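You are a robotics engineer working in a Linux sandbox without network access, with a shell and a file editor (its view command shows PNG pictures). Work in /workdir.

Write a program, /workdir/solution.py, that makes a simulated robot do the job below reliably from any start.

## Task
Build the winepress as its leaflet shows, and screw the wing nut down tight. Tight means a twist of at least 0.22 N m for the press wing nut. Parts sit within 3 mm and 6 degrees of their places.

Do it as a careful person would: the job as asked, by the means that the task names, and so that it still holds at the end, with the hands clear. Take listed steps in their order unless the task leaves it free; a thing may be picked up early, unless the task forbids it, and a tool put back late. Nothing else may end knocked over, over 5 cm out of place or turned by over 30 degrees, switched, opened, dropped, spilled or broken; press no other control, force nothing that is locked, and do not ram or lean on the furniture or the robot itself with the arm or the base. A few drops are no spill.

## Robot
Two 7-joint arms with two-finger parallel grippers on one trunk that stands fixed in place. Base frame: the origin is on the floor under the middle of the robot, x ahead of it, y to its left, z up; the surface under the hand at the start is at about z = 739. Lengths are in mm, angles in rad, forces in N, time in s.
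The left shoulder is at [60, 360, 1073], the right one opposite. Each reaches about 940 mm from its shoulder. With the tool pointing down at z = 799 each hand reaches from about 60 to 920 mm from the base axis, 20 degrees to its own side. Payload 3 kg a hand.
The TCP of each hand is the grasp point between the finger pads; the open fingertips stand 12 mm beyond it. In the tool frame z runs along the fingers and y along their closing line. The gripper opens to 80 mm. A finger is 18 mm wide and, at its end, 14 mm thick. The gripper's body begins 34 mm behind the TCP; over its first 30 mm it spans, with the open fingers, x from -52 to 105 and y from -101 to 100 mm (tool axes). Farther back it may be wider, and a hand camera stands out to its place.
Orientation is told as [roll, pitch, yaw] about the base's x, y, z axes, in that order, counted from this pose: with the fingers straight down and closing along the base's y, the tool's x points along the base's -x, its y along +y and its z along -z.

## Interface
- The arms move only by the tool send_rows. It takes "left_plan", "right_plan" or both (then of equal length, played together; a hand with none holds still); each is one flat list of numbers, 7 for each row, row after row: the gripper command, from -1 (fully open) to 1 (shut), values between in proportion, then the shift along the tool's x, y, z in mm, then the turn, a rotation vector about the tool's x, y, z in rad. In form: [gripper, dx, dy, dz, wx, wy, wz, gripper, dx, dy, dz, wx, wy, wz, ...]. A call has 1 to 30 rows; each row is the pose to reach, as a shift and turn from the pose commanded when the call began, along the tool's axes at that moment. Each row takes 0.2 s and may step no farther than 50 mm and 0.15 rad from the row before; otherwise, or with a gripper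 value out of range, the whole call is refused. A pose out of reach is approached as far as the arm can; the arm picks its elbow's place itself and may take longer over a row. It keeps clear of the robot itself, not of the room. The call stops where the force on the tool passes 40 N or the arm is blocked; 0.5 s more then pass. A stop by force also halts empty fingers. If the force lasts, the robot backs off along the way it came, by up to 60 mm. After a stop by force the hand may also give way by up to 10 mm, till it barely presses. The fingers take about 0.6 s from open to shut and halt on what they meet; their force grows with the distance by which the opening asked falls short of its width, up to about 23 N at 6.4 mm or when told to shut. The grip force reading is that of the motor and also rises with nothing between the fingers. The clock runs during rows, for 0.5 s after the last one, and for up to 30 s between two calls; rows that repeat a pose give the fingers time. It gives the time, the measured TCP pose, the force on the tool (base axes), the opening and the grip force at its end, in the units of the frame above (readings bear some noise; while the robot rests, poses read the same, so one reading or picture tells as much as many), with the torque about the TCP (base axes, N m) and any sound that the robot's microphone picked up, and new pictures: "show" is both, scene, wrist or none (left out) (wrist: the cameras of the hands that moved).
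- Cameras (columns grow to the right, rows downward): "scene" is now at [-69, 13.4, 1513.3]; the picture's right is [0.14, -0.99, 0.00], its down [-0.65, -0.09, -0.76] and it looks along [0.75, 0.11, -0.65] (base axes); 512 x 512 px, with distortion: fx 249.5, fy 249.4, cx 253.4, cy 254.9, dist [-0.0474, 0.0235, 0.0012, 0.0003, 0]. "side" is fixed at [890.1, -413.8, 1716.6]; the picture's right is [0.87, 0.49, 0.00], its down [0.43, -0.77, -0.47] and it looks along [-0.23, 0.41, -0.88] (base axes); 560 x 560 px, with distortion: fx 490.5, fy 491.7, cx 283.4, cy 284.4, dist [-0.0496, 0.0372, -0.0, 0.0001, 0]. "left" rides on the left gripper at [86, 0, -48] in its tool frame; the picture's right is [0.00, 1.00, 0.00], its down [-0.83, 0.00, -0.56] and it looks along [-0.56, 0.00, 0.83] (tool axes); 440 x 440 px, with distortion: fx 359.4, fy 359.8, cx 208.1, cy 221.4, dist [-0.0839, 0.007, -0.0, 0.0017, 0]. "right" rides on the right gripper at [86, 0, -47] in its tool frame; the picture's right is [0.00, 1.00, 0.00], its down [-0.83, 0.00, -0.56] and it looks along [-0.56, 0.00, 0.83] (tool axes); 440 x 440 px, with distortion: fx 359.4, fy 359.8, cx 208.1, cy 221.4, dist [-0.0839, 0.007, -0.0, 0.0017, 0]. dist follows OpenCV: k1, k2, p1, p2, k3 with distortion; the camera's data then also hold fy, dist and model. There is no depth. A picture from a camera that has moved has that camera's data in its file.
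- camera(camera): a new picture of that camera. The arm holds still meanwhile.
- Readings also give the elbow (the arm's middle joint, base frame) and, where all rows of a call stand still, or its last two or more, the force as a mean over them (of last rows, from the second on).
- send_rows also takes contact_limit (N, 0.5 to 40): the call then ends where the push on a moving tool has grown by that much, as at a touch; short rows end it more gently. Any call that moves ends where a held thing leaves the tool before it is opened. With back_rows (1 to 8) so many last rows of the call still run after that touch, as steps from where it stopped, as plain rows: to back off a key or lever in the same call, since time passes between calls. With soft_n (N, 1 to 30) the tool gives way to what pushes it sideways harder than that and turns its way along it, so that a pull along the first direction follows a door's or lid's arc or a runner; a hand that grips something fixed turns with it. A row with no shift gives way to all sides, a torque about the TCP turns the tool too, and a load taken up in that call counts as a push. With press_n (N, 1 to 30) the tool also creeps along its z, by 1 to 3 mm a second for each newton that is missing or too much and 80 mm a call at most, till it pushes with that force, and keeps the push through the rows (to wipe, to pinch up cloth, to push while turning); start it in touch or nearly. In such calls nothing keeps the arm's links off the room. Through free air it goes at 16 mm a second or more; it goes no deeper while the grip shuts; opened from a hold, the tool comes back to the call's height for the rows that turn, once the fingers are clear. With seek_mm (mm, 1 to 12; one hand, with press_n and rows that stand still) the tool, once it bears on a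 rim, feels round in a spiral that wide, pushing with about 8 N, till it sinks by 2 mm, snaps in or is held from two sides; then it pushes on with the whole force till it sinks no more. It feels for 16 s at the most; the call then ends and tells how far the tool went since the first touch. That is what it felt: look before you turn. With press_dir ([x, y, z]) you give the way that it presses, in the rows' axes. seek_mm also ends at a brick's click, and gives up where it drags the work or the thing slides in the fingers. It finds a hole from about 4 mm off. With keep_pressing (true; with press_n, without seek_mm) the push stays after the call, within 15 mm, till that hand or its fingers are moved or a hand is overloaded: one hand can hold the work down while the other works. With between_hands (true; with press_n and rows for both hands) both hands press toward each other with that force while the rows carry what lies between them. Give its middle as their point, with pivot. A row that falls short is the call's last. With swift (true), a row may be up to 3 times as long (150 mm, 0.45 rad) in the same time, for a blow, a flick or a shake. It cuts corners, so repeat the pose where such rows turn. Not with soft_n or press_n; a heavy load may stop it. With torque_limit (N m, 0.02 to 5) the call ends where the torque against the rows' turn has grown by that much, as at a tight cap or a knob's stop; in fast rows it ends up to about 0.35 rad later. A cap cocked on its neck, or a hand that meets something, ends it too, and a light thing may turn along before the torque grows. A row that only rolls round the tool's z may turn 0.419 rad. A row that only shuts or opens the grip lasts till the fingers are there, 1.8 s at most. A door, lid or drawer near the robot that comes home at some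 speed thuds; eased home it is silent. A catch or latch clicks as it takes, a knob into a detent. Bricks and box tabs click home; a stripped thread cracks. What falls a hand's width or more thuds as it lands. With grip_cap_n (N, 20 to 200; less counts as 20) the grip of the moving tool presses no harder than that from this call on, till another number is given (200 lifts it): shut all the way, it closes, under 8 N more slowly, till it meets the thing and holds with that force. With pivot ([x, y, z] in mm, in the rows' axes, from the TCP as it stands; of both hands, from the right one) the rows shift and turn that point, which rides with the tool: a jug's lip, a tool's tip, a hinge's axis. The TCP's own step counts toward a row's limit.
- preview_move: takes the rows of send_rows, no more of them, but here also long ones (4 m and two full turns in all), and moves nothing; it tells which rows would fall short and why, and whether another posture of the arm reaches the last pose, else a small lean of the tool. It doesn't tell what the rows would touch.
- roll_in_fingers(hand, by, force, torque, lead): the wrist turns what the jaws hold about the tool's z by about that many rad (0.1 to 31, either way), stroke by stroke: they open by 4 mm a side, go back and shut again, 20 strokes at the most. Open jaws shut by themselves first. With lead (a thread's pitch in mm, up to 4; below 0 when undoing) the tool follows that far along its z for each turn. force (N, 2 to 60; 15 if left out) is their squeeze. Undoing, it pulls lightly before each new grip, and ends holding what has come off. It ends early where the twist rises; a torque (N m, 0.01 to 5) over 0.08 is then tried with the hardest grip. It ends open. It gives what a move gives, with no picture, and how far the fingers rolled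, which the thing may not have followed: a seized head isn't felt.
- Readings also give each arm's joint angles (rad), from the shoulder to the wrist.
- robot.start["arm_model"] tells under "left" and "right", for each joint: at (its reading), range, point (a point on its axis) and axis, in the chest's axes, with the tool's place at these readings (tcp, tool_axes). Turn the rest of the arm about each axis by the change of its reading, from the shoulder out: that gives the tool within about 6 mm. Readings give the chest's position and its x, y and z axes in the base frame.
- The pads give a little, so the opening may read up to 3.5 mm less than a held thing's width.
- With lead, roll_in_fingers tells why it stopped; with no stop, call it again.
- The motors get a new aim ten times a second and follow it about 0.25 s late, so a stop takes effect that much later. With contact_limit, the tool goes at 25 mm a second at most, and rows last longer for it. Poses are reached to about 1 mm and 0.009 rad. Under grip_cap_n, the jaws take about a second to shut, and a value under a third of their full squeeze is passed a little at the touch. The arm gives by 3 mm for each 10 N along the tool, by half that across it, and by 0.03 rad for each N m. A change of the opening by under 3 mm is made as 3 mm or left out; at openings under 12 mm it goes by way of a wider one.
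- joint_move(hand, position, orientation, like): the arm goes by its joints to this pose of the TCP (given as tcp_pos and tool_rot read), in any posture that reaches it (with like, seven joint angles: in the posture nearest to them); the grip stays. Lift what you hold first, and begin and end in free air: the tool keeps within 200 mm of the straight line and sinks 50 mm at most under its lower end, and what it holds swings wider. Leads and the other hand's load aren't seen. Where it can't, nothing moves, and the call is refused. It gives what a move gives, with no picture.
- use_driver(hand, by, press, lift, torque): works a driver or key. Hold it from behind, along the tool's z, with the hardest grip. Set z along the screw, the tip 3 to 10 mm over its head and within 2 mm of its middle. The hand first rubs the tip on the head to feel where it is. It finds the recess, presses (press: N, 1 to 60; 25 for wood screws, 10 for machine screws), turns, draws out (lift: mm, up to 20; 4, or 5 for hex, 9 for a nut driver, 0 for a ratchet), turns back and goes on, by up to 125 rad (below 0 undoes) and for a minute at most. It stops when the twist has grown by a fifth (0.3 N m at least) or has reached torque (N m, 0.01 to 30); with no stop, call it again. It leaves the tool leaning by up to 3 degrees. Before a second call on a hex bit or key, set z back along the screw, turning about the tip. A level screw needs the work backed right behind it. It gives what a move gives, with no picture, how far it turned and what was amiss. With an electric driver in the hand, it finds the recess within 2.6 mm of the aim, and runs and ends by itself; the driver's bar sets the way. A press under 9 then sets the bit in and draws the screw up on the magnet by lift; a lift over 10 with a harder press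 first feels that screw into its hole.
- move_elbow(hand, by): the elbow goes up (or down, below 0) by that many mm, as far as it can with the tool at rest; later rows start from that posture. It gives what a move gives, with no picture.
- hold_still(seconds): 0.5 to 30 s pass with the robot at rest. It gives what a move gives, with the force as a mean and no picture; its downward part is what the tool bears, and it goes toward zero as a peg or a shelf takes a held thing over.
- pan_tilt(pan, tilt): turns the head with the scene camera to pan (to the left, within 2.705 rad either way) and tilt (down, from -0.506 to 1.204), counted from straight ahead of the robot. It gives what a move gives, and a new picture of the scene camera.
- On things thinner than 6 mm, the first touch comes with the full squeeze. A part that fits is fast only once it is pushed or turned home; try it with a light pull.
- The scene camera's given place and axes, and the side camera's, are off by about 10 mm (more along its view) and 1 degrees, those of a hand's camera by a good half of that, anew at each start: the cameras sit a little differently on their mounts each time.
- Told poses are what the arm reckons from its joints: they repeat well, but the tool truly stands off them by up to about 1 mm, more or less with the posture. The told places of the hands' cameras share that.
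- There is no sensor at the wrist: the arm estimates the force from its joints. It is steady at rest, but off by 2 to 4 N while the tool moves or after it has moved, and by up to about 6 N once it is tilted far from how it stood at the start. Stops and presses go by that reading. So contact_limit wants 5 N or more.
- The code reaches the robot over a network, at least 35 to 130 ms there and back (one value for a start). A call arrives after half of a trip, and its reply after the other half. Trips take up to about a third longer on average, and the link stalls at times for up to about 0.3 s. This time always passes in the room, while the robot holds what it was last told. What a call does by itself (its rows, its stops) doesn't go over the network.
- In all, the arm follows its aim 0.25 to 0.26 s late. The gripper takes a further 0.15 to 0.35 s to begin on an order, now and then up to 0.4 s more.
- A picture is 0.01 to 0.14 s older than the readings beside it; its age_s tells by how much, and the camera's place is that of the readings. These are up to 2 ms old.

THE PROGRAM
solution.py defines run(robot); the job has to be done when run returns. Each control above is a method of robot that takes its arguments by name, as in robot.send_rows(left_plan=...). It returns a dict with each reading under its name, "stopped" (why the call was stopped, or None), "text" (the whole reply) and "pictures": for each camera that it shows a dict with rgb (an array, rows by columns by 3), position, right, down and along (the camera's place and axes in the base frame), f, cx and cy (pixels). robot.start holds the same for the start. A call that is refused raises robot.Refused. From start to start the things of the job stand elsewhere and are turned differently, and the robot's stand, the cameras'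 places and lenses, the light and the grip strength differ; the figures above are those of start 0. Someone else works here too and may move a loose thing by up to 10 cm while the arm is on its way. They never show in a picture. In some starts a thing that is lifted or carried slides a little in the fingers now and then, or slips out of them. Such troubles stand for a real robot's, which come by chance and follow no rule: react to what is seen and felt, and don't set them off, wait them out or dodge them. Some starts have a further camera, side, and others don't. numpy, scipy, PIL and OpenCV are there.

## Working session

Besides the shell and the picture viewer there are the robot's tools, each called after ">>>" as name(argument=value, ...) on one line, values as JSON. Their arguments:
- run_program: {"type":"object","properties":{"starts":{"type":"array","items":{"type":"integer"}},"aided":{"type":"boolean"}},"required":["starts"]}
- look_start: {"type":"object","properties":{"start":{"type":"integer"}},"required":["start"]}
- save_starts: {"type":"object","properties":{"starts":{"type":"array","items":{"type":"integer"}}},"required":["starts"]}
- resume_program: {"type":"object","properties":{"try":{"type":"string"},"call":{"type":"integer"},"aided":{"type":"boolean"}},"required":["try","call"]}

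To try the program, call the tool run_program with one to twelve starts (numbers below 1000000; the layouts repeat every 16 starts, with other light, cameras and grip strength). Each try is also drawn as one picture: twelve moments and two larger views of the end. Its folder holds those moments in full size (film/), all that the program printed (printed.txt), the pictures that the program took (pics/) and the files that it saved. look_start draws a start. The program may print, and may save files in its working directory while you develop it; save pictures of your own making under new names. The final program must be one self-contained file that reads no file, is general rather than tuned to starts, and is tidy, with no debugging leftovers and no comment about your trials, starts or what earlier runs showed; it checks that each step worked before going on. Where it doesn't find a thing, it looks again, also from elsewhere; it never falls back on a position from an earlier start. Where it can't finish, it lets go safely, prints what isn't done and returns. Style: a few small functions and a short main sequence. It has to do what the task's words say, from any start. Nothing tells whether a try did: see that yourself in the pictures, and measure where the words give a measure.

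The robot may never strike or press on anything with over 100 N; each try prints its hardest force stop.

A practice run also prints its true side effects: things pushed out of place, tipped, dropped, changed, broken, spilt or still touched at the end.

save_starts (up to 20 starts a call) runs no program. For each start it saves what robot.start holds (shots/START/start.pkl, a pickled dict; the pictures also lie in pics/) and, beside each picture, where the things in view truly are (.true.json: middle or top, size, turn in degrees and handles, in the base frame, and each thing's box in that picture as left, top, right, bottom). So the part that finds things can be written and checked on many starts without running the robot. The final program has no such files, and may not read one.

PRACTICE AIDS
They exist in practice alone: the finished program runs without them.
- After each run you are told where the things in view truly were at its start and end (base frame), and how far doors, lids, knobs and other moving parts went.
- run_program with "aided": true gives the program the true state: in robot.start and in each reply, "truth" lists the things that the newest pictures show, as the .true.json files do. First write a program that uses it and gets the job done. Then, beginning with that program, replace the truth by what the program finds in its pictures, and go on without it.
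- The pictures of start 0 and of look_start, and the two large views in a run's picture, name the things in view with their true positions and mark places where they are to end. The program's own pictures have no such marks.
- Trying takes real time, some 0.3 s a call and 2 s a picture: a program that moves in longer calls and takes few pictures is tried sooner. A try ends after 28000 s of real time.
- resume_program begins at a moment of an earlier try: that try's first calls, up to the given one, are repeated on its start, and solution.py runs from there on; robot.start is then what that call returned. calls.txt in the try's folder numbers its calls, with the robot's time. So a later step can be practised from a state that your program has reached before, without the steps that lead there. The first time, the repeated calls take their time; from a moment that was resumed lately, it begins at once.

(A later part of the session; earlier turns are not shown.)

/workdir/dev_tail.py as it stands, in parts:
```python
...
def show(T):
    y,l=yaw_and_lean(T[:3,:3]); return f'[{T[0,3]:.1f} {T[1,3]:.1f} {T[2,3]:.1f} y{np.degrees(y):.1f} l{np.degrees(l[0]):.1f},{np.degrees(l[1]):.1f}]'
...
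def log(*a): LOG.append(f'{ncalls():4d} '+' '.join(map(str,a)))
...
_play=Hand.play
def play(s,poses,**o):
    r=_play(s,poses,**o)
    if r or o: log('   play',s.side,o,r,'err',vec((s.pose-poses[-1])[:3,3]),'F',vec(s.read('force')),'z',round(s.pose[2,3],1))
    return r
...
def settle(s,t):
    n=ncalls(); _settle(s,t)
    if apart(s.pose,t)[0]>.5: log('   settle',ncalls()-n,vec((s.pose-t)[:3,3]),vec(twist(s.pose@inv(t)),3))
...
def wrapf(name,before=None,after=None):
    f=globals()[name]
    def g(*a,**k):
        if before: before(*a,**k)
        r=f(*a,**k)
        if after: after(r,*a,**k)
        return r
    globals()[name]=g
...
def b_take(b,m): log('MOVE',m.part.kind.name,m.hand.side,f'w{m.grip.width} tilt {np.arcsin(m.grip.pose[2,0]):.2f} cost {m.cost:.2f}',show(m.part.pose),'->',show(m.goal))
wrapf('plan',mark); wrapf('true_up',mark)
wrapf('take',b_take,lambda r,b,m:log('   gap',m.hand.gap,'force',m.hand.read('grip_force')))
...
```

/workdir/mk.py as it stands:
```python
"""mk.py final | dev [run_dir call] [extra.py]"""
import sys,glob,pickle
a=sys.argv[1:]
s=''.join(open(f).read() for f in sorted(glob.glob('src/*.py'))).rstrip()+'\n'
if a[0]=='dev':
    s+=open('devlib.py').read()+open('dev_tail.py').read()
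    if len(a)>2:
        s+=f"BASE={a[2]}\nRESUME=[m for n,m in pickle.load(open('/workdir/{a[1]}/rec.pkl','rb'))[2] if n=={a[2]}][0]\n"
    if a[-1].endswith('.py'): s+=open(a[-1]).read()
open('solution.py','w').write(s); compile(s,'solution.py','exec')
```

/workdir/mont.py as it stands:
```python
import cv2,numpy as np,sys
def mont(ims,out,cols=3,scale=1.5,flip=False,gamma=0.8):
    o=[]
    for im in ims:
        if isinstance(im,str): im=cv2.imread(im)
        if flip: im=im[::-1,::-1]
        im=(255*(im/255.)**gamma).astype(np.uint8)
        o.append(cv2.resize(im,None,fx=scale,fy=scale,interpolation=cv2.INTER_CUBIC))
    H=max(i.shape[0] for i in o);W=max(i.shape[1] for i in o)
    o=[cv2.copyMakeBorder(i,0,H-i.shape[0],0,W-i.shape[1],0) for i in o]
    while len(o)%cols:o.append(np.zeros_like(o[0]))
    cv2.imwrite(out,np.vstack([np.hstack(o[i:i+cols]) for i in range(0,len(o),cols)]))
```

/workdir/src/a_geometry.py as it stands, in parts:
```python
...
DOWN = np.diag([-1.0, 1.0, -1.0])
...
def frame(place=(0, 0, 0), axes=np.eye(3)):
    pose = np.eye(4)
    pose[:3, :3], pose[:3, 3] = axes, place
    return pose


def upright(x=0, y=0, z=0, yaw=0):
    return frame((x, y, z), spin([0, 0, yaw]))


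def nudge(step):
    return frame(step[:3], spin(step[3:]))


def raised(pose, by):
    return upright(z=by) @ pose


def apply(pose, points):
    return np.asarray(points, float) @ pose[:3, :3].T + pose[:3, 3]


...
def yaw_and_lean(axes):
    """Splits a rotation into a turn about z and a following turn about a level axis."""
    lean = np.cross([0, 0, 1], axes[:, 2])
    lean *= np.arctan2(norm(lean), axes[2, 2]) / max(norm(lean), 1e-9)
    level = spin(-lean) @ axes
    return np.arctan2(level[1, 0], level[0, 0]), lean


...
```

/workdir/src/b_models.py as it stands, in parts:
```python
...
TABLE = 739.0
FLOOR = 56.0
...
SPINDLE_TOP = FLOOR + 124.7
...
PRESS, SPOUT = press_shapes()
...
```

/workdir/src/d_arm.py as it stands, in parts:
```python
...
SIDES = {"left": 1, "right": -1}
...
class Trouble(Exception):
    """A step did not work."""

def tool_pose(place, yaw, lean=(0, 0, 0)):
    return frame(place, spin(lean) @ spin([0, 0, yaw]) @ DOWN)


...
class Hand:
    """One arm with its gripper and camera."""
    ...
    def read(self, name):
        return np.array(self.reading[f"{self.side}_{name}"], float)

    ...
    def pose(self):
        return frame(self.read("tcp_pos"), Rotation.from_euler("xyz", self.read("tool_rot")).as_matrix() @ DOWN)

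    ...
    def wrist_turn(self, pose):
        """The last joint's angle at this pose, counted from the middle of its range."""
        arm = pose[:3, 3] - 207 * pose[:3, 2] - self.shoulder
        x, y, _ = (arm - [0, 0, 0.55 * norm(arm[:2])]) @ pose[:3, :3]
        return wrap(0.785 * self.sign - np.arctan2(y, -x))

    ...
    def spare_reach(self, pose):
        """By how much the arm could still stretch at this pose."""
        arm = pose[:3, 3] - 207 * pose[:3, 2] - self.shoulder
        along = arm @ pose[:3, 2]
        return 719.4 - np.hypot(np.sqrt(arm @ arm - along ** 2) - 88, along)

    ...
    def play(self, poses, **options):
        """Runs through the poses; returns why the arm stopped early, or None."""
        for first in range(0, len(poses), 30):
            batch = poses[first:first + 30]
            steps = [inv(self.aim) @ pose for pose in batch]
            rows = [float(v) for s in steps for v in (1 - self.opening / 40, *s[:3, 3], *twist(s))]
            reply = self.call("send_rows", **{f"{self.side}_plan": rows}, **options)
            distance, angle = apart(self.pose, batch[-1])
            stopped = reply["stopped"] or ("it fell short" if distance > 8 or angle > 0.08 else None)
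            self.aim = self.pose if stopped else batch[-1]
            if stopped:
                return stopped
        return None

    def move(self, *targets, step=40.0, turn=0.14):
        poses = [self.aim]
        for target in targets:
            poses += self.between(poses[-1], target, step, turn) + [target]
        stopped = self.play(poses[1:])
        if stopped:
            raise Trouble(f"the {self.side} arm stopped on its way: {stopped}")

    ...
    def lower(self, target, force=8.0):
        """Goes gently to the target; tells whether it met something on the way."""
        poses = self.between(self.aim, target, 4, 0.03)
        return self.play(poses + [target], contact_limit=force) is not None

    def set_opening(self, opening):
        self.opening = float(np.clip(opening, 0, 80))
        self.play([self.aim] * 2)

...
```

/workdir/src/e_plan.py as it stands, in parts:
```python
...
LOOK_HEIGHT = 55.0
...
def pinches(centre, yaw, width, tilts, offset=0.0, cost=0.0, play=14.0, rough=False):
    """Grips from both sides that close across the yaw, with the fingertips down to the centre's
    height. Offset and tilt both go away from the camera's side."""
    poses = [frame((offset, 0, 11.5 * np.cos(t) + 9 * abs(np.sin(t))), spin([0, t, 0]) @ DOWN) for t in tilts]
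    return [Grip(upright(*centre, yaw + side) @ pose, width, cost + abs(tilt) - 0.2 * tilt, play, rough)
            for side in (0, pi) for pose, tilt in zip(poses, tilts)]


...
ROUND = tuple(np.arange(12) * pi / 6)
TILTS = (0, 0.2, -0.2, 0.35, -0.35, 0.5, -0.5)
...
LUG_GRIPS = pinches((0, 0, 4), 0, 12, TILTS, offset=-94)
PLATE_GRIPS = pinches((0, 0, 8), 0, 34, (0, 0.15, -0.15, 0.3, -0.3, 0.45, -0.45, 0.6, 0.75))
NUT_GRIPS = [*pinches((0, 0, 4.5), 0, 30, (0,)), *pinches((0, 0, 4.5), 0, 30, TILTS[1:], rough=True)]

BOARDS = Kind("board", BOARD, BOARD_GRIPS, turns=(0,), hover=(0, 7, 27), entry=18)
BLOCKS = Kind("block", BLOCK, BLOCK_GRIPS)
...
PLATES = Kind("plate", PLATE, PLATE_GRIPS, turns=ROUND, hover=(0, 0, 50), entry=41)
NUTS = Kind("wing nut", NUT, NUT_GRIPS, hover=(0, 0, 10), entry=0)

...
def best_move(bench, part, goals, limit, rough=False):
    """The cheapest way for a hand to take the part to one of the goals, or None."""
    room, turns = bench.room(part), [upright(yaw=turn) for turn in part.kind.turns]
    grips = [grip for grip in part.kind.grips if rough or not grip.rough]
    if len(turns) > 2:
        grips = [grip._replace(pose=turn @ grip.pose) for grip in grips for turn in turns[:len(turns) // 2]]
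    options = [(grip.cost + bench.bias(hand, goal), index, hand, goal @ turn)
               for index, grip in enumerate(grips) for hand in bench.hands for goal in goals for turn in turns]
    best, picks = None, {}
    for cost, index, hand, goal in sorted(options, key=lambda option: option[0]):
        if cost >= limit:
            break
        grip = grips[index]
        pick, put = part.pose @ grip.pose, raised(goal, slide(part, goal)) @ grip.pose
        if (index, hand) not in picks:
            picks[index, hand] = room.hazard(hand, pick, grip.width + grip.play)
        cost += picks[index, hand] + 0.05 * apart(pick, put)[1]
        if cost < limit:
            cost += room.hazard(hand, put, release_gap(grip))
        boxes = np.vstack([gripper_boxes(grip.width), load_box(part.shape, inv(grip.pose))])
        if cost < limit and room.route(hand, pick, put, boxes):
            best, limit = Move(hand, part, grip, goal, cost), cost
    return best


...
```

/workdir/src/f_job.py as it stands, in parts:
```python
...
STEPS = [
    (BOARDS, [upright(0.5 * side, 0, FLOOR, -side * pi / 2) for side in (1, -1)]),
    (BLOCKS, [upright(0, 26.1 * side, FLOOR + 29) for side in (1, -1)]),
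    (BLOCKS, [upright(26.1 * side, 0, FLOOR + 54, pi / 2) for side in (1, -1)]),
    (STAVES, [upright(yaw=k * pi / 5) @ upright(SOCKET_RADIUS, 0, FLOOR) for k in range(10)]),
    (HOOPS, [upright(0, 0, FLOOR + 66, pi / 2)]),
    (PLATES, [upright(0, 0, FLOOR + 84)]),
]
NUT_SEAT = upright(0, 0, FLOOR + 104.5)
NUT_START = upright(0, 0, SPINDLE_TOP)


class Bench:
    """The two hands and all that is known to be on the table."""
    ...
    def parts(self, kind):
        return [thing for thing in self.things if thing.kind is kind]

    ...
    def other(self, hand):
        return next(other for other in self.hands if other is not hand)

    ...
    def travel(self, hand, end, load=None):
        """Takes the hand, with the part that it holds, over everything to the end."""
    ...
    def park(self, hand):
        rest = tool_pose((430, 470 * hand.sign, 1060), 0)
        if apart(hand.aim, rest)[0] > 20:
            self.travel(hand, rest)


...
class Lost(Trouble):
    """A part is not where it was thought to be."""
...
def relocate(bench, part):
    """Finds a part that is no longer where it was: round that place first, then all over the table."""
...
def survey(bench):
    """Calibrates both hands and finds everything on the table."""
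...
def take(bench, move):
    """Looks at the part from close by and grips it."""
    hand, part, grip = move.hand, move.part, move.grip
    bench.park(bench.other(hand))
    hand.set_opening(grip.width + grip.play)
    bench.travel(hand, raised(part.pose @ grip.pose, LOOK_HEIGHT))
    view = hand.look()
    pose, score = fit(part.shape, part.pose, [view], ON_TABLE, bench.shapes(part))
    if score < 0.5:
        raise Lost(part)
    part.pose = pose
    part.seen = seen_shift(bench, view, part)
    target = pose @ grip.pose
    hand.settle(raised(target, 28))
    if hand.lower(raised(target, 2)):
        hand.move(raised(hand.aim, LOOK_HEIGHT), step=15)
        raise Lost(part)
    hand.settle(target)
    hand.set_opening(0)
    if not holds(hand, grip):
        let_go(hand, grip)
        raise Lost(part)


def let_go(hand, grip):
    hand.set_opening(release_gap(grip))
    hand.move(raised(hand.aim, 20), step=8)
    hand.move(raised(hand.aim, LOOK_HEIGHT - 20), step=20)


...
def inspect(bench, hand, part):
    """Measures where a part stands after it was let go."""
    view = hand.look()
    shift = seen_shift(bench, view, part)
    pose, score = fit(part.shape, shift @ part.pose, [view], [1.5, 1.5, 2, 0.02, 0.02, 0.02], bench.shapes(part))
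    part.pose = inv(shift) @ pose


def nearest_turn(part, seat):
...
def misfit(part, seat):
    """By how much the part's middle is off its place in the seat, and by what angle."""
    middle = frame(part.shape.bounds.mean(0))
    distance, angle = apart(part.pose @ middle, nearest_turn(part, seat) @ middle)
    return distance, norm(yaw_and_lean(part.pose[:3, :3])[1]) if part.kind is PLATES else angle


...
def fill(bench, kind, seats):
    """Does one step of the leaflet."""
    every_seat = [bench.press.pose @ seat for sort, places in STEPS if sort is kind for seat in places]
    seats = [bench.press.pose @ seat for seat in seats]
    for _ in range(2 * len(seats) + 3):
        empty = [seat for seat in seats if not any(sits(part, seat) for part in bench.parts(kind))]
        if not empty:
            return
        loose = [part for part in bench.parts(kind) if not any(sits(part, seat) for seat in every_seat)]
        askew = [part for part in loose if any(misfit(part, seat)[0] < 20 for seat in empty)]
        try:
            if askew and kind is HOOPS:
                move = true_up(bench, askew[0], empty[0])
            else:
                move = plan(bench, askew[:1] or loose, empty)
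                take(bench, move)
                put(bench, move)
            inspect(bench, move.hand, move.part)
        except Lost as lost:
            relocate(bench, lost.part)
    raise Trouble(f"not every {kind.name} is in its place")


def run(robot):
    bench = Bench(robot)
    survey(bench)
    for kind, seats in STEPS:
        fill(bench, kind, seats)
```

```bash
cd /workdir
python - <<'E'
p='src/e_plan.py'; s=open(p).read()
a=s.index('PLATE_GRIPS ='); b=s.index('BOARDS = Kind')
s=s[:a]+'''PLATE_GRIPS = [grip for yaw in ROUND[:6] for grip in pinches((0, 0, 8), yaw, 34, (*TILTS, 0.62, 0.75))]
NUT_GRIPS = pinches((0, 0, 4.5), 0, 30, TILTS)

'''+s[b:]
s=s.replace('NUT_GRIPS, hover=(0, 0, 10), entry=0)','NUT_GRIPS, turns=ROUND, hover=(0, 0, 19), entry=9.5)')
s=s.replace('''    if len(turns) > 2:
        grips = [grip._replace(pose=turn @ grip.pose) for grip in grips for turn in turns[:len(turns) // 2]]
''','')
open(p,'w').write(s)
p='src/f_job.py'; s=open(p).read()
s=s.replace('''    (PLATES, [upright(0, 0, FLOOR + 84)]),
]
NUT_SEAT = upright(0, 0, FLOOR + 104.5)
NUT_START = upright(0, 0, SPINDLE_TOP)''','''    (PLATES, [upright(0, 0, FLOOR + 84)]),
    (NUTS, [upright(0, 0, FLOOR + 115.4)]),
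]
NUT_DOWN = FLOOR + 105.0
PITCH = 1.75
TIGHT = 0.5  # N m; what is asked for, with room for the error of the arm's estimate''')
s=s.replace("if part.kind is PLATES else angle","if part.kind.turns is ROUND else angle")
s=s.replace('''def run(robot):
    bench = Bench(robot)
    survey(bench)
    for kind, seats in STEPS:
        fill(bench, kind, seats)
''','''def half_turn(hand, slowly):
    """Turns the held nut down by half a turn; tells whether it is tight."""
    start = raised(hand.aim, -0.5)
    angles = np.linspace(0, pi, 91 if slowly else 31)
    if not hand.play([start @ nudge([0, 0, PITCH * a / (2 * pi), 0, 0, a]) for a in angles[1:]], torque_limit=0.45):
        return False
    twists = [0.0]
    while len(twists) < 12 and min(twists[-2:]) < TIGHT:
        hand.play([hand.aim @ upright(yaw=0.03)] * 2)
        twists.append(hand.read("torque")[2])
    return min(twists[-2:]) >= TIGHT


def screw_down(bench):
    """Turns the nut, which is on the spindle's tip, stroke by stroke until it is tight."""
    nut, grip = bench.parts(NUTS)[0], NUT_GRIPS[0]
    hand = max(bench.hands, key=lambda hand: hand.spare_reach(nut.pose @ grip.pose))
    for _ in range(24):
        nut.pose = max((nut.pose @ upright(yaw=turn) for turn in (0, pi)),
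                       key=lambda pose: -abs(hand.wrist_turn(pose @ grip.pose) - 1.2))
        ...


def run(robot):
    bench = Bench(robot)
    survey(bench)
    for kind, seats in STEPS:
        fill(bench, kind, seats)
    screw_down(bench)
    for hand in bench.hands:
        bench.park(hand)
''')
a=s.index('def screw_down'); b=s.index('def run(robot)')
s=s[:a]+'''def screw_down(bench):
    """Turns the nut, which is on the spindle's tip, stroke by stroke until it is tight."""
    nut, grip = bench.parts(NUTS)[0], NUT_GRIPS[0]
    hand = max(bench.hands, key=lambda hand: hand.spare_reach(nut.pose @ grip.pose))
    bench.park(bench.other(hand))
    bench.travel(hand, raised(stroke_start(bench, hand, nut) @ grip.pose, LOOK_HEIGHT))
    shift = inspect(bench, hand, nut)
    for _ in range(24):
        nut.pose = stroke_start(bench, hand, nut)
        start, height = shift @ nut.pose @ grip.pose, nut.pose[2, 3] - bench.press.pose[2, 3] - NUT_DOWN
        hand.set_opening(grip.width + grip.play)
        hand.move(raised(start, 30))
        close_on(hand, nut, grip, start)
        tight = half_turn(hand, slowly=height < 2)
        nut.pose = inv(shift) @ hand.pose @ inv(grip.pose)
        let_go(hand, grip)
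        shift = inspect(bench, hand, nut)
        if tight:
            if height > 3:
                raise Trouble("the wing nut jams before it is down")
            return
    raise Trouble("the wing nut does not get tight")


'''+s[b:]
s=s.replace('''def half_turn(hand''','''def stroke_start(bench, hand, nut):
    """The nut's pose on the spindle's axis, named by the wing that leaves the wrist half a turn."""
    yaw = yaw_and_lean(nut.pose[:3, :3])[0]
    poses = [upright(*bench.press.pose[:2, 3], nut.pose[2, 3], yaw + turn) for turn in (0, pi)]
    return min(poses, key=lambda pose: abs(hand.wrist_turn(pose @ NUT_GRIPS[0].pose) - 1.35))


def half_turn(hand''')
s=s.replace("angles = np.linspace(0, pi, 91 if slowly else 31)","angles = np.linspace(0, hand.wrist_turn(start) + 1.7, 91 if slowly else 31)")
s=s.replace('''    target = pose @ grip.pose
    hand.settle(raised(target, 28))
    if hand.lower(raised(target, 2)):
        hand.move(raised(hand.aim, LOOK_HEIGHT), step=15)
        raise Lost(part)
''','''    hand.settle(raised(pose @ grip.pose, 28))
    close_on(hand, part, grip, pose @ grip.pose)


def close_on(hand, part, grip, target):
    """Goes down over the part and shuts the fingers on it."""
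    if hand.lower(raised(target, 2)):
        hand.move(raised(hand.aim, LOOK_HEIGHT), step=15)
        raise Lost(part)
''')
s=s.replace('''    part.pose = inv(shift) @ pose
''','''    part.pose = inv(shift) @ pose
    return shift
''')
s=s.replace('''        except Lost as lost:
            relocate(bench, lost.part)''','''        except Slipped:
            let_go(move.hand, move.grip)
            move.part.pose = upright(*move.hand.aim[:2, 3], TABLE)
            relocate(bench, move.part)
        except Lost as lost:
            relocate(bench, lost.part)''')
open(p,'w').write(s)
p='src/d_arm.py'; s=open(p).read()
s=s.replace('''def tool_pose(place''','''class Slipped(Trouble):
    """The held part has left the fingers."""


def tool_pose(place''')
s=s.replace('''            if stopped:
                return stopped
''','''            if self.opening == 0 and self.gap < 2:
                raise Slipped(f"something slipped from the {self.side} hand")
            if stopped:
                return stopped
''')
open(p,'w').write(s)
p='dev_tail.py'; s=open(p).read()
s=s.replace("wrapf('true_up',mark)","wrapf('true_up',mark); wrapf('stroke_start',mark); wrapf('half_turn',None,lambda r,h,slowly:log('   half_turn',r,h.read('torque')[2]))")
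s=s.replace('''    r=_play(s,poses,**o)
    if r or o: log(''','''    try: r=_play(s,poses,**o)
    except Slipped: log('SLIPPED',s.reading['stopped'],show(s.pose),s.gap); raise
    if r: log(''')
s+='''
_call=Hand.call
def call(s,c,**a):
    r=_call(s,c,**a); t=[l for l in r['text'].split('\\n') if any(w in l for w in ('sound','hear','thud','crack','click'))]
    if t: log('SOUND',*t)
    return r
Hand.call=call
'''
open(p,'w').write(s)
E
python mk.py dev
```

```text
(no output)
```

>>> run_program(starts=[17,19,20,21,22,23], aided=true)

```text
start 17: the program ran to its end; ended at 605 s after 431 calls; force stops 0; side effects: none; picture: runs/018_start17/film.png
truly, at the start (base frame, mm): press stave middle [611.0, 275.0, 798.0], turned -7.0 degrees; press stave middle [661.0, 269.0, 798.0], turned -7.0 degrees; press stave middle [710.0, 263.0, 798.0], turned -7.0 degrees; press stave middle [760.0, 257.0, 798.0], turned -7.0 degrees; press stave middle [810.0, 251.0, 798.0], turned -7.0 degrees; press stave middle [678.0, -82.0, 798.0], turned 7.0 degrees; press stave middle [728.0, -76.0, 798.0], turned 7.0 degrees; press stave middle [778.0, -70.0, 798.0], turned 7.0 degrees; press stave middle [827.0, -63.0, 798.0], turned 7.0 degrees; press stave middle [877.0, -57.0, 798.0], turned 7.0 degrees; press hoop middle [694.0, 479.0, 747.0], turned 1.0 degrees; half moon board middle [603.0, -160.0, 756.0], turned -86.0 degrees; half moon board middle [689.0, -208.0, 756.0], turned -104.0 degrees; notched press block middle [806.0, -159.0, 754.0], turned 9.0 degrees; notched press block middle [799.0, -220.0, 754.0], turned -7.0 degrees; notched press block middle [793.0, -271.0, 754.0], turned 8.0 degrees
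truly, at the end (base frame, mm): press stave middle [611.0, 275.0, 798.0], turned -7.0 degrees; press stave middle [661.0, 269.0, 798.0], turned -7.0 degrees; press stave middle [710.0, 263.0, 798.0], turned -7.0 degrees; press stave middle [760.0, 257.0, 798.0], turned -7.0 degrees; press stave middle [810.0, 251.0, 798.0], turned -7.0 degrees; press stave middle [678.0, -82.0, 798.0], turned 7.0 degrees; press stave middle [728.0, -76.0, 798.0], turned 7.0 degrees; press stave middle [778.0, -70.0, 798.0], turned 7.0 degrees; press stave middle [742.0, 34.0, 844.0], turned 108.0 degrees; press stave middle [877.0, -57.0, 798.0], turned 7.0 degrees; press hoop middle [694.0, 479.0, 747.0], turned 1.0 degrees; half moon board middle [690.0, 100.0, 812.0], turned 90.0 degrees; half moon board middle [750.0, 100.0, 812.0], turned -90.0 degrees; notched press block middle [747.0, 100.0, 864.0], turned 90.0 degrees; notched press block middle [720.0, 74.0, 839.0], turned 0.0 degrees; notched press block middle [720.0, 126.0, 839.0], turned 0.0 degrees
EXC Trouble('the stave was not found again') at run:1282 run:1171 fill:1119 relocate:938

start 19: the program ran to its end; ended at 514 s after 340 calls; force stops 0; side effects: none; picture: runs/018_start19/film.png
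truly, at the start (base frame, mm): press stave middle [655.0, 284.0, 798.0], turned 1.0 degrees; press stave middle [705.0, 285.0, 798.0], turned 1.0 degrees; press stave middle [755.0, 286.0, 798.0], turned 1.0 degrees; press stave middle [805.0, 287.0, 798.0], turned 1.0 degrees; press stave middle [855.0, 288.0, 798.0], turned 1.0 degrees; press stave middle [608.0, -103.0, 798.0], turned 1.0 degrees; press stave middle [658.0, -102.0, 798.0], turned 1.0 degrees; press stave middle [708.0, -101.0, 798.0], turned 1.0 degrees; press stave middle [758.0, -101.0, 798.0], turned 1.0 degrees; press stave middle [808.0, -100.0, 798.0], turned 1.0 degrees; press hoop middle [660.0, 479.0, 747.0], turned -6.0 degrees; half moon board middle [571.0, -254.0, 756.0], turned -77.0 degrees; half moon board middle [674.0, -238.0, 756.0], turned -92.0 degrees; notched press block middle [825.0, -166.0, 754.0], turned 7.0 degrees; notched press block middle [804.0, -225.0, 754.0], turned -7.0 degrees; notched press block middle [783.0, -274.0, 754.0], turned -12.0 degrees
truly, at the end (base frame, mm): press stave middle [655.0, 284.0, 798.0], turned 1.0 degrees; press stave middle [705.0, 285.0, 798.0], turned 1.0 degrees; press stave middle [755.0, 286.0, 798.0], turned 1.0 degrees; press stave middle [805.0, 287.0, 798.0], turned 1.0 degrees; press stave middle [854.0, 343.0, 771.0], turned 2.0 degrees; press stave middle [608.0, -103.0, 798.0], turned 1.0 degrees; press stave middle [658.0, -102.0, 798.0], turned 1.0 degrees; press stave middle [708.0, -101.0, 798.0], turned 1.0 degrees; press stave middle [758.0, -101.0, 798.0], turned 1.0 degrees; press stave middle [808.0, -100.0, 798.0], turned 1.0 degrees; press hoop middle [660.0, 479.0, 747.0], turned -6.0 degrees;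 half moon board middle [690.0, 100.0, 812.0], turned 90.0 degrees; half moon board middle [750.0, 100.0, 812.0], turned -90.0 degrees; notched press block middle [746.0, 100.0, 864.0], turned 90.0 degrees; notched press block middle [694.0, 100.0, 864.0], turned 90.0 degrees; notched press block middle [721.0, 127.0, 839.0], turned 0.0 degrees
EXC Trouble('the left hand finds no free way') at run:1282 run:1171 fill:1117 relocate:933 look_at:922 travel:838

start 20: the program ran to its end; ended at 599 s after 422 calls; force stops 0; side effects: none; picture: runs/018_start20/film.png
truly, at the start (base frame, mm): press stave middle [563.0, 287.0, 798.0], turned 1.0 degrees; press stave middle [613.0, 288.0, 798.0], turned 1.0 degrees; press stave middle [663.0, 289.0, 798.0], turned 1.0 degrees; press stave middle [713.0, 290.0, 798.0], turned 1.0 degrees; press stave middle [762.0, 291.0, 798.0], turned 1.0 degrees; press stave middle [580.0, -77.0, 798.0], turned -6.0 degrees; press stave middle [630.0, -81.0, 798.0], turned -6.0 degrees; press stave middle [680.0, -86.0, 798.0], turned -6.0 degrees; press stave middle [729.0, -91.0, 798.0], turned -6.0 degrees; press stave middle [779.0, -96.0, 798.0], turned -6.0 degrees; press hoop middle [699.0, 491.0, 747.0], turned -10.0 degrees; half moon board middle [602.0, -229.0, 756.0], turned -77.0 degrees; half moon board middle [691.0, -243.0, 756.0], turned -85.0 degrees; notched press block middle [821.0, -165.0, 754.0], turned -10.0 degrees; notched press block middle [828.0, -220.0, 754.0], turned 1.0 degrees; notched press block middle [827.0, -282.0, 754.0], turned 5.0 degrees
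truly, at the end (base frame, mm): press stave middle [563.0, 287.0, 798.0], turned 1.0 degrees; press stave middle [613.0, 288.0, 798.0], turned 1.0 degrees; press stave middle [663.0, 289.0, 798.0], turned 1.0 degrees; press stave middle [713.0, 290.0, 798.0], turned 1.0 degrees; press stave middle [762.0, 291.0, 798.0], turned 1.0 degrees; press stave middle [580.0, -77.0, 798.0], turned -6.0 degrees; press stave middle [630.0, -81.0, 798.0], turned -6.0 degrees; press stave middle [680.0, -86.0, 798.0], turned -6.0 degrees; press stave middle [729.0, -91.0, 798.0], turned -6.0 degrees; press stave middle [801.0, -24.0, 749.0], turned -159.0 degrees; press hoop middle [699.0, 491.0, 747.0], turned -10.0 degrees; half moon board middle [690.0, 100.0, 812.0], turned 90.0 degrees; half moon board middle [750.0, 100.0, 812.0], turned -90.0 degrees; notched press block middle [746.0, 101.0, 864.0], turned 90.0 degrees; notched press block middle [720.0, 74.0, 839.0], turned 0.0 degrees; notched press block middle [720.0, 126.0, 839.0], turned 0.0 degrees
EXC Trouble('the stave was not found again') at run:1282 run:1171 fill:1119 relocate:938

start 21: the program ran to its end; ended at 769 s after 566 calls; force stops 0; side effects: none; picture: runs/018_start21/film.png
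truly, at the start (base frame, mm): press stave middle [626.0, 307.0, 798.0], turned -9.0 degrees; press stave middle [675.0, 299.0, 798.0], turned -9.0 degrees; press stave middle [725.0, 291.0, 798.0], turned -9.0 degrees; press stave middle [774.0, 283.0, 798.0], turned -9.0 degrees; press stave middle [824.0, 275.0, 798.0], turned -9.0 degrees; press stave middle [662.0, -57.0, 798.0], turned -5.0 degrees; press stave middle [712.0, -61.0, 798.0], turned -5.0 degrees; press stave middle [762.0, -65.0, 798.0], turned -5.0 degrees; press stave middle [811.0, -69.0, 798.0], turned -5.0 degrees; press stave middle [861.0, -73.0, 798.0], turned -5.0 degrees; press hoop middle [719.0, 440.0, 747.0], turned 0.0 degrees; half moon board middle [575.0, -142.0, 756.0], turned -81.0 degrees; half moon board middle [673.0, -205.0, 756.0], turned -90.0 degrees; notched press block middle [798.0, -155.0, 754.0], turned -5.0 degrees; notched press block middle [783.0, -198.0, 754.0], turned -3.0 degrees; notched press block middle [844.0, -245.0, 754.0], turned 10.0 degrees
truly, at the end (base frame, mm): press stave middle [626.0, 307.0, 798.0], turned -9.0 degrees; press stave middle [675.0, 299.0, 798.0], turned -9.0 degrees; press stave middle [725.0, 291.0, 798.0], turned -9.0 degrees; press stave middle [774.0, 283.0, 798.0], turned -9.0 degrees; press stave middle [690.0, 163.0, 852.0], turned -72.0 degrees; press stave middle [662.0, -57.0, 798.0], turned -5.0 degrees; press stave middle [712.0, -61.0, 798.0], turned -5.0 degrees; press stave middle [762.0, -65.0, 798.0], turned -5.0 degrees; press stave middle [664.0, 59.0, 844.0], turned 36.0 degrees; press stave middle [741.0, 35.0, 844.0], turned 108.0 degrees; press hoop middle [719.0, 440.0, 747.0], turned 0.0 degrees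; half moon board middle [690.0, 100.0, 812.0], turned 90.0 degrees; half moon board middle [750.0, 100.0, 812.0], turned -90.0 degrees; notched press block middle [746.0, 100.0, 864.0], turned 90.0 degrees; notched press block middle [720.0, 126.0, 839.0], turned 0.0 degrees; notched press block middle [721.0, 74.0, 839.0], turned 0.0 degrees
EXC Trouble('the stave was not found again') at run:1282 run:1171 fill:1119 relocate:938

start 22: the program ran to its end; ended at 1768 s after 1219 calls; force stops 0; side effects: none; picture: runs/018_start22/film.png
truly, at the start (base frame, mm): press stave middle [597.0, 287.0, 798.0], turned -6.0 degrees; press stave middle [646.0, 282.0, 798.0], turned -6.0 degrees; press stave middle [696.0, 277.0, 798.0], turned -6.0 degrees; press stave middle [746.0, 272.0, 798.0], turned -6.0 degrees; press stave middle [796.0, 267.0, 798.0], turned -6.0 degrees; press stave middle [661.0, -51.0, 798.0], turned -5.0 degrees; press stave middle [711.0, -56.0, 798.0], turned -5.0 degrees; press stave middle [760.0, -60.0, 798.0], turned -5.0 degrees; press stave middle [810.0, -64.0, 798.0], turned -5.0 degrees; press stave middle [860.0, -69.0, 798.0], turned -5.0 degrees; press hoop middle [734.0, 451.0, 747.0], turned 1.0 degrees; half moon board middle [592.0, -228.0, 756.0], turned -84.0 degrees; half moon board middle [669.0, -214.0, 756.0], turned -88.0 degrees; notched press block middle [828.0, -159.0, 754.0], turned -31.0 degrees; notched press block middle [777.0, -235.0, 754.0], turned 1.0 degrees; notched press block middle [779.0, -282.0, 754.0], turned -2.0 degrees
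truly, at the end (base frame, mm): press stave middle [699.0, 34.0, 844.0], turned 72.0 degrees; press stave middle [776.0, 59.0, 844.0], turned -36.0 degrees; press stave middle [664.0, 59.0, 844.0], turned 36.0 degrees; press stave middle [789.0, 100.0, 844.0], turned 0.0 degrees; press stave middle [741.0, 165.0, 844.0], turned 72.0 degrees; press stave middle [776.0, 140.0, 844.0], turned 36.0 degrees; press stave middle [651.0, 100.0, 844.0], turned 0.0 degrees; press stave middle [664.0, 140.0, 844.0], turned -36.0 degrees; press stave middle [699.0, 166.0, 844.0], turned 108.0 degrees; press stave middle [742.0, 34.0, 844.0], turned 108.0 degrees; press hoop middle [719.0, 101.0, 869.0], turned 90.0 degrees; half moon board middle [690.0, 100.0, 812.0], turned 90.0 degrees; half moon board middle [750.0, 100.0, 812.0], turned -90.0 degrees; notched press block middle [747.0, 100.0, 864.0], turned 89.0 degrees; notched press block middle [695.0, 101.0, 864.0], turned 90.0 degrees; notched press block middle [721.0, 126.0, 839.0], turned -1.0 degrees

start 23: the program ran to its end; ended at 606 s after 423 calls; force stops 0; side effects: gp stave is still touched; picture: runs/018_start23/film.png
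truly, at the start (base frame, mm): press stave middle [669.0, 298.0, 798.0], turned 3.0 degrees; press stave middle [718.0, 301.0, 798.0], turned 3.0 degrees; press stave middle [768.0, 304.0, 798.0], turned 3.0 degrees; press stave middle [818.0, 307.0, 798.0], turned 3.0 degrees; press stave middle [868.0, 310.0, 798.0], turned 3.0 degrees; press stave middle [658.0, -77.0, 798.0], turned 8.0 degrees; press stave middle [707.0, -70.0, 798.0], turned 8.0 degrees; press stave middle [757.0, -63.0, 798.0], turned 8.0 degrees; press stave middle [806.0, -56.0, 798.0], turned 8.0 degrees; press stave middle [856.0, -49.0, 798.0], turned 8.0 degrees; press hoop middle [662.0, 488.0, 747.0], turned -11.0 degrees; half moon board middle [571.0, -177.0, 756.0], turned -99.0 degrees; half moon board middle [680.0, -214.0, 756.0], turned -94.0 degrees; notched press block middle [821.0, -156.0, 754.0], turned -12.0 degrees; notched press block middle [833.0, -220.0, 754.0], turned 21.0 degrees; notched press block middle [781.0, -274.0, 754.0], turned 1.0 degrees
truly, at the end (base frame, mm): press stave middle [669.0, 298.0, 798.0], turned 3.0 degrees; press stave middle [718.0, 301.0, 798.0], turned 3.0 degrees; press stave middle [768.0, 304.0, 798.0], turned 3.0 degrees; press stave middle [818.0, 307.0, 798.0], turned 3.0 degrees; press stave middle [664.0, 140.0, 844.0], turned -36.0 degrees; press stave middle [658.0, -77.0, 798.0], turned 8.0 degrees; press stave middle [707.0, -70.0, 798.0], turned 8.0 degrees; press stave middle [757.0, -63.0, 798.0], turned 8.0 degrees; press stave middle [807.0, -56.0, 818.0], turned 8.0 degrees; press stave middle [741.0, 34.0, 844.0], turned 108.0 degrees; press hoop middle [662.0, 488.0, 747.0], turned -11.0 degrees; half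 moon board middle [690.0, 100.0, 812.0], turned 90.0 degrees; half moon board middle [750.0, 101.0, 812.0], turned -90.0 degrees; notched press block middle [746.0, 100.0, 864.0], turned 90.0 degrees; notched press block middle [720.0, 126.0, 839.0], turned 0.0 degrees; notched press block middle [720.0, 74.0, 839.0], turned 0.0 degrees
EXC Trouble('the right hand finds no free way') at run:1282 run:1171 fill:1112 put:1046 carry:1035 travel:838
```

```bash
cd /workdir; for d in runs/018_*; do echo $d; grep -c MOVE $d/log.txt; cut -c1-200 $d/log.txt | grep -e SLIP -e SOUND -e reloc -e EXC -e play ; done
```

```text
runs/018_start17
10
 431 EXC Trouble('the stave was not found again') at run:1282 run:1171 fill:1119 relocate:938
runs/018_start19
9
 336 SLIPPED stopped in row 5 (left hand): the held thing left the tool; the commanded pose is now the measured one [856.4 287.7 967.2 y90.7 l162.9,3.2] 0.0
 340 EXC Trouble('the left hand finds no free way') at run:1282 run:1171 fill:1117 relocate:933 look_at:922 travel:838
runs/018_start20
10
 106 relocated [557.5 -320.5 738.8 y-53.2 l-0.0,0.1]
 274    play right {'contact_limit': 8.0} stopped in row 6 (right hand): the force on the tool changed by as much as was asked; the commanded pose now lies on the row's line, as far along as the tool 
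 422 EXC Trouble('the stave was not found again') at run:1282 run:1171 fill:1119 relocate:938
runs/018_start21
14
 267    play right {'contact_limit': 8.0} stopped in row 3 (right hand): the force on the tool changed by as much as was asked; the commanded pose now lies on the row's line, as far along as the tool 
 483    play left {'contact_limit': 8.0} stopped in row 3 (left hand): the force on the tool changed by as much as was asked; the commanded pose now lies on the row's line, as far along as the tool go
 566 EXC Trouble('the stave was not found again') at run:1282 run:1171 fill:1119 relocate:938
runs/018_start22
28
 222 relocated [696.8 -264.0 739.3 y1.5 l0.0,0.0]
 989    play right {'contact_limit': 8.0} stopped in row 5 (right hand): the force on the tool changed by as much as was asked; the commanded pose now lies on the row's line, as far along as the tool 
1183    play left {'torque_limit': 0.45} stopped in row 28 (left hand): the torque grew by the amount asked; the commanded pose is now the measured one err (-0.0 0.1 1.0) F (0.0 0.2 1.1) z 916.3
1209    play left {'torque_limit': 0.45} stopped in row 8 (left hand): the torque grew by the amount asked; the commanded pose is now the measured one err (0.7 0.6 1.3) F (0.0 -0.1 1.0) z 916.6
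runs/018_start23
12
  97 SLIPPED stopped in row 3 (left hand): the held thing left the tool; the commanded pose is now the measured one [572.9 -150.3 861.4 y79.0 l160.3,-27.6] 0.0
 115 relocated [537.8 -178.0 738.1 y-86.3 l-0.0,0.0]
 423 EXC Trouble('the right hand finds no free way') at run:1282 run:1171 fill:1112 put:1046 carry:1035 travel:838
```

```bash
cd /workdir
cat > lg.py <<'E'
"""lg.py run from to : compact log"""
import sys,re
a,b=int(sys.argv[2]),int(sys.argv[3])
for l in open(f'runs/{sys.argv[1]}/log.txt'):
    if a<=int(l.split()[0])<=b and 'settle' not in l and 'fit PRESS' not in l:
        l=re.sub(r'stopped in row (\d+) \(\w+ hand\): (.{22}).*?(err|\[)',r'row \1 \2 \3',l); print(re.sub(r' +',' ',l.rstrip())[:170])
E
for s in 17 19 20 21 23; do echo == $s; n=$(grep -m1 'MOVE stave' runs/018_start$s/log.txt | awk '{print $1}'); python lg.py 018_start$s $n 9999 | grep -v EXC | tail -22; done
```

```text
== 17
 313 fit BLOCK 0.83 (0.6 0.3 0.4) (1.1 0.1 -0.0) [747.3 101.3 849.7 y90.0 l1.0,0.1]
 313 stands [26.7 0.3 110.4 y90.0 l1.1,0.1] ([747.0, 100.0, 864.0], 90.0, 0, [849.0, 879.0])
 313 MOVE stave right w34 tilt 0.35 cost 1.99 [826.5 -63.4 751.3 y-172.9 l-0.0,0.1] -> [740.5 33.4 794.5 y-71.9 l-0.0,0.0]
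 320 fit STAVE 0.91 (2.3 0.3 -0.2) (-0.0 0.0 0.0) [828.7 -63.0 751.1 y-172.8 l-0.1,0.1]
 332 gap 33.6 force 41.8
 339 fit STAVE 0.88 (0.4 0.2 -0.2) (0.4 -0.1 0.1) tool
 342 fit STAVE 0.90 (0.2 -0.1 0.0) (0.1 -0.0 0.0) tool
 348 put -0.2651256054463431
 350 fit STAVE 0.78 (-0.2 0.3 2.4) (-0.3 0.2 0.1) [741.8 35.8 797.7 y-71.9 l-0.3,0.2]
 350 stands [21.1 -65.3 58.4 y-71.9 l-0.3,0.2] ([742.0, 34.0, 844.0], 108.0, 0, [795.0, 893.0])
 350 MOVE stave left w10 tilt 0.30 cost 1.03 [740.4 33.7 796.9 y-71.9 l-0.3,0.2] -> [740.4 164.6 794.3 y-107.9 l-0.0,0.0]
 359 fit STAVE 0.49 (1.9 0.1 0.2) (0.0 0.0 -0.3) [742.2 33.8 797.1 y-72.1 l-0.3,0.2]
== 19
 321 fit BLOCK 0.89 (0.2 0.0 -0.2) (0.2 0.1 -0.2) [744.8 99.1 849.1 y-90.1 l0.2,0.2]
 321 stands [26.3 0.0 109.8 y-90.2 l0.2,0.1] ([746.0, 100.0, 864.0], 90.0, 0, [849.0, 879.0])
 321 MOVE stave left w10 tilt 0.30 cost 0.91 [855.0 288.2 749.5 y-178.9 l-0.0,0.1] -> [698.4 166.3 794.6 y108.1 l-0.0,0.1]
 330 fit STAVE 0.93 (0.5 -0.5 0.2) (-0.0 0.0 0.2) [855.5 287.6 749.8 y-178.8 l-0.0,0.1]
 334 gap 9.2 force 24.3
 336 SLIPPED row 5 the held thing left th [856.4 287.7 967.2 y90.7 l162.9,3.2] 0.0
== 20
 308 fit BLOCK 0.91 (0.3 1.1 -0.3) (0.2 0.1 0.1) [747.1 99.9 849.2 y-89.9 l0.1,-0.0]
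 308 stands [26.4 1.1 109.7 y-89.9 l0.2,0.1] ([746.0, 101.0, 864.0], 90.0, 0, [849.0, 879.0])
 308 MOVE stave right w10 tilt 0.15 cost 1.21 [779.9 -96.3 748.5 y174.5 l0.1,-0.0] -> [741.6 34.7 795.0 y108.1 l-0.0,-0.0]
 314 fit STAVE 0.81 (0.2 -1.1 0.5) (0.0 -0.0 -0.3) [780.1 -97.3 749.0 y174.2 l0.1,-0.0]
 320 gap 9.4 force 26.2
 327 fit STAVE 0.57 (5.9 1.0 -1.5) (0.4 2.5 0.2) tool
 330 fit STAVE 0.67 (-0.1 -0.4 -0.7) (0.1 -0.7 0.1) tool
 339 put 6.96245104706658
 341 fit STAVE 0.02 (-0.8 -0.5 1.9) (0.3 -1.3 0.3) [741.2 32.3 797.2 y108.2 l0.2,-1.3]
 341 stands [20.5 -66.1 57.9 y108.3 l0.3,-1.3]
 341 MOVE stave left w10 tilt 0.30 cost 0.72 [740.8 34.2 796.9 y108.4 l0.2,-1.3] -> [698.7 165.9 794.9 y108.1 l-0.0,-0.0]
 350 fit STAVE 0.10 (-1.8 -0.9 0.1) (0.0 -0.0 0.3) [739.0 33.3 797.0 y108.7 l0.2,-1.3]
== 21
 409 fit STAVE 0.88 (-0.2 0.3 1.1) (-0.2 0.1 0.1) [742.6 32.3 797.0 y-72.1 l-0.2,0.0]
 409 stands [21.1 -65.3 57.1 y-71.9 l-0.2,0.1] ([741.0, 35.0, 844.0], 108.0, 0, [795.0, 893.0])
 409 MOVE stave right w10 tilt 0.30 cost 1.53 [813.2 -69.4 746.6 y175.3 l0.2,0.0] -> [664.7 59.4 794.9 y-143.9 l-0.0,-0.0]
 415 fit STAVE 0.78 (-0.8 -2.6 0.8) (0.0 -0.0 -0.1) [812.4 -72.1 747.5 y175.2 l0.2,-0.0]
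 427 gap 9.5 force 24.4
 433 fit STAVE 0.85 (2.3 -1.0 -2.6) (0.6 -0.1 0.0) tool
 436 fit STAVE 0.85 (-0.3 -0.0 -0.9) (-0.0 -0.5 -0.0) tool
 445 put 0.08415445253886844
 447 fit STAVE 0.80 (-0.5 0.3 1.4) (0.1 0.0 -0.1) [665.0 57.4 797.4 y-144.2 l-0.0,0.0]
 447 stands [-56.3 -40.3 57.4 y-144.1 l0.1,0.0] ([664.0, 59.0, 844.0], 36.0, 0, [795.0, 893.0])
 447 MOVE stave left w10 tilt 0.15 cost 0.44 [823.9 276.8 749.2 y171.0 l0.1,0.0] -> [698.9 165.7 794.9 y108.1 l-0.0,-0.0]
 456 fit STAVE 0.75 (0.0 -1.6 0.2) (-0.0 0.0 0.4) [823.9 275.3 749.4 y171.4 l0.1,0.0]
 465 gap 9.2 force 23.9
 471 fit STAVE 0.71 (5.5 0.0 -0.3) (-0.2 1.7 -0.1) tool
 474 fit STAVE 0.69 (0.2 0.3 -1.8) (-0.0 -0.9 -0.2) tool
 477 fit STAVE 0.70 (-0.2 0.0 -0.8) (0.0 -0.7 -0.0) tool
 483 play left {'contact_limit': 8.0} row 3 the force on the tool err (0.2 -0.1 16.6) F (-0.7 0.6 0.5) z 905.3
 486 put 16.546468140029518
 488 fit STAVE 0.25 (-1.7 2.4 0.0) (0.7 -0.2 -0.6) [697.5 168.2 794.5 y107.5 l0.7,-0.2]
 488 stands [-23.0 68.1 56.0 y107.4 l0.7,-0.2] ([690.0, 163.0, 852.0], -72.0, 13, [800.0, 903.0])
 488 MOVE stave left w34 tilt 0.00 cost 0.86 [697.2 168.1 794.9 y107.5 l0.7,-0.2] -> [698.9 165.7 794.9 y108.1 l-0.0,-0.0]
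 494 fit STAVE 0.09 (-0.1 1.0 -0.2) (-0.0 -0.0 0.2) [697.1 169.1 794.6 y107.7 l0.6,-0.2]
== 23
 336 fit BLOCK 0.90 (0.1 0.4 -0.3) (0.6 0.1 -0.2) [747.3 101.2 849.2 y89.9 l0.5,-0.1]
 336 stands [26.2 0.4 109.7 y89.8 l0.6,0.1] ([746.0, 100.0, 864.0], 90.0, 0, [849.0, 879.0])
 336 MOVE stave right w34 tilt 0.35 cost 2.29 [856.5 -49.0 750.4 y-172.0 l-0.0,0.0] -> [742.0 34.3 794.9 y-71.9 l-0.1,-0.1]
 343 fit STAVE 0.95 (1.1 0.3 -0.1) (-0.0 -0.0 -0.0) [857.6 -48.7 750.3 y-172.0 l-0.0,0.0]
 351 gap 34.0 force 20.9
 358 fit STAVE 0.98 (-0.4 1.6 -1.2) (-0.3 -0.6 -0.2) tool
 367 put 0.031905276360575385
 369 fit STAVE 0.89 (-0.3 0.2 1.7) (-0.0 0.0 -0.0) [742.4 35.4 797.2 y-72.0 l-0.1,-0.1]
 369 stands [21.0 -65.4 57.7 y-72.0 l-0.0,0.0] ([741.0, 34.0, 844.0], 108.0, 0, [795.0, 893.0])
 369 MOVE stave left w34 tilt 0.20 cost 1.13 [868.5 310.1 749.3 y-176.5 l-0.1,-0.1] -> [664.7 140.3 794.6 y144.1 l-0.1,-0.1]
 378 fit STAVE 0.96 (0.5 0.2 -0.1) (-0.0 0.0 -0.0) [869.1 310.3 749.2 y-176.5 l-0.1,-0.1]
 384 gap 34.0 force 20.8
 390 fit STAVE 0.94 (-0.5 0.1 0.1) (-0.2 -0.3 -0.0) tool
 399 put 0.35281551238121267
 401 fit STAVE 0.80 (-0.2 -0.2 0.3) (-0.0 0.3 -0.0) [665.0 140.1 794.8 y144.1 l-0.1,0.2]
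 401 stands [-56.0 40.4 56.3 y144.0 l-0.0,0.3] ([664.0, 140.0, 844.0], -36.0, 0, [795.0, 893.0])
 401 MOVE stave right w10 tilt 0.30 cost 1.74 [807.0 -56.0 750.4 y-172.0 l-0.0,0.0] -> [664.8 59.2 794.7 y-143.9 l-0.1,-0.1]
 410 fit STAVE 0.89 (0.2 1.4 0.3) (0.0 0.0 -0.3) [807.1 -54.6 750.7 y-172.2 l-0.0,0.0]
 422 gap 9.3 force 20.8
```

```bash
cd /workdir && cat > sl.py <<'E'
"""slides: truth of the held part against the tool, call by call"""
from devtools import *
def calls_of(run):
    st,calls,marks=pickle.load(open(f'runs/{run}/rec.pkl','rb')); return calls
def tp(r,s): return frame(r[s+'_tcp_pos'],Rotation.from_euler('xyz',r[s+'_tool_rot']).as_matrix()@DOWN)
for run in sys.argv[1:]:
    C=calls_of(run); out=[]; cur=None; last=None
    for i,(n,kw,r) in enumerate(C):
        if isinstance(r,tuple): continue
        if 'left_tcp_pos' in r: last=r
        side=[s for s in SIDES if s+'_plan' in kw]
        if side:
            s=side[0]; shut=kw[s+'_plan'][0]==1
            if shut and not cur:
                T=tp(r,s); t=min(r['truth'],key=lambda t:norm(np.array(t['centre'])-apply(T,[0,0,20])))
                ok=norm(np.array(t['centre'])-T[:3,3])<110
                cur=dict(s=s,name=t['name'] if ok else '?',p0=apply(inv(T),t['centre']),i=i+1,gap=r[s+'_finger_gap'],ev=[])
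            elif not shut and cur:
                out.append(cur); cur=None
        if cur and n=='camera' and cur['name']!='?':
            T=tp(last,cur['s']); ts=[t for t in r.get('truth') or [] if t['name']==cur['name']]
            if ts:
                t=min(ts,key=lambda t:norm(apply(inv(T),t['centre'])-cur['p0'])); d=apply(inv(T),t['centre'])-cur['p0']
                cur['ev'].append((i+1,d,t['tilt'],last[cur['s']+'_finger_gap']))
    print(run,len(out),'holds')
    for c in out:
        if any(norm(e[1])>2.5 for e in c['ev']): print('   ',c['i'],c['name'][-6:],c['gap'],*[f"{e[0]}:{e[1].round(1)} t{e[2]} g{e[3]}" for e in c['ev']])
E
python sl.py 018_start{17,19,20,21,22,23}; python - <<'E'
import pickle
for run,a,b in(('018_start19',334,338),('018_start23',94,98)):
    C=pickle.load(open(f'/workdir/runs/{run}/rec.pkl','rb'))[1]
    for i in range(a,b):
        n,kw,r=C[i-1]; print(i,r['t'],len(kw['left_plan'])//7,r['left_tcp_pos'],r['left_finger_gap'],[(t['centre'],t['tilt']) for t in r['truth'] if abs(t['centre'][0]-r['left_tcp_pos'][0])<30 and abs(t['centre'][1]-r['left_tcp_pos'][1])<70],r['text'].split('\n')[-1][:90])
E
```

```text
018_start17 9 holds
018_start19 9 holds
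    141  block 19.6 147:[ 87.3 318.9 131.5] t0 g19.6 150:[ 91.6 317.3 132.9] t0 g19.6
018_start20 8 holds
    320  stave 9.4 327:[-0.6  0.7  4.7] t1 g9.1 330:[0.4 0.6 4.6] t2 g9.1
018_start21 13 holds
018_start22 41 holds
    145  block 19.9 151:[ 84.4 316.9 131.4] t0 g19.9
018_start23 11 holds
334 504.6 2 [855.6, 287.8, 843.6] 9.2 [([855.0, 288.0, 798.0], 0)] head pan, tilt: [0.127, 0.796]
335 506.1 4 [855.4, 287.5, 863.6] 9.2 [([855.0, 288.0, 818.0], 0)] head pan, tilt: [0.127, 0.796]
336 507.7 6 [856.4, 287.7, 967.2] 0.0 [([853.0, 343.0, 772.0], 113)] stopped in row 5 (left hand): the held thing left the tool; the commanded pose is now the 
337 509.1 2 [856.3, 287.7, 967.4] 16.0 [([854.0, 343.0, 771.0], 115)] head pan, tilt: [0.127, 0.796]
94 158.6 2 [572.3, -150.8, 771.8] 34.1 [([571.0, -177.0, 756.0], 0)] head pan, tilt: [0.105, 0.775]
95 160.0 2 [572.3, -150.7, 771.9] 19.5 [([571.0, -177.0, 756.0], 0)] head pan, tilt: [0.105, 0.775]
96 161.3 4 [571.9, -150.7, 791.4] 19.5 [([571.0, -177.0, 776.0], 0)] head pan, tilt: [0.105, 0.775]
97 162.5 9 [572.9, -150.3, 861.4] 0.0 [([565.0, -177.0, 756.0], 0)] stopped in row 3 (left hand): the held thing left the tool; the commanded pose is now the 
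```

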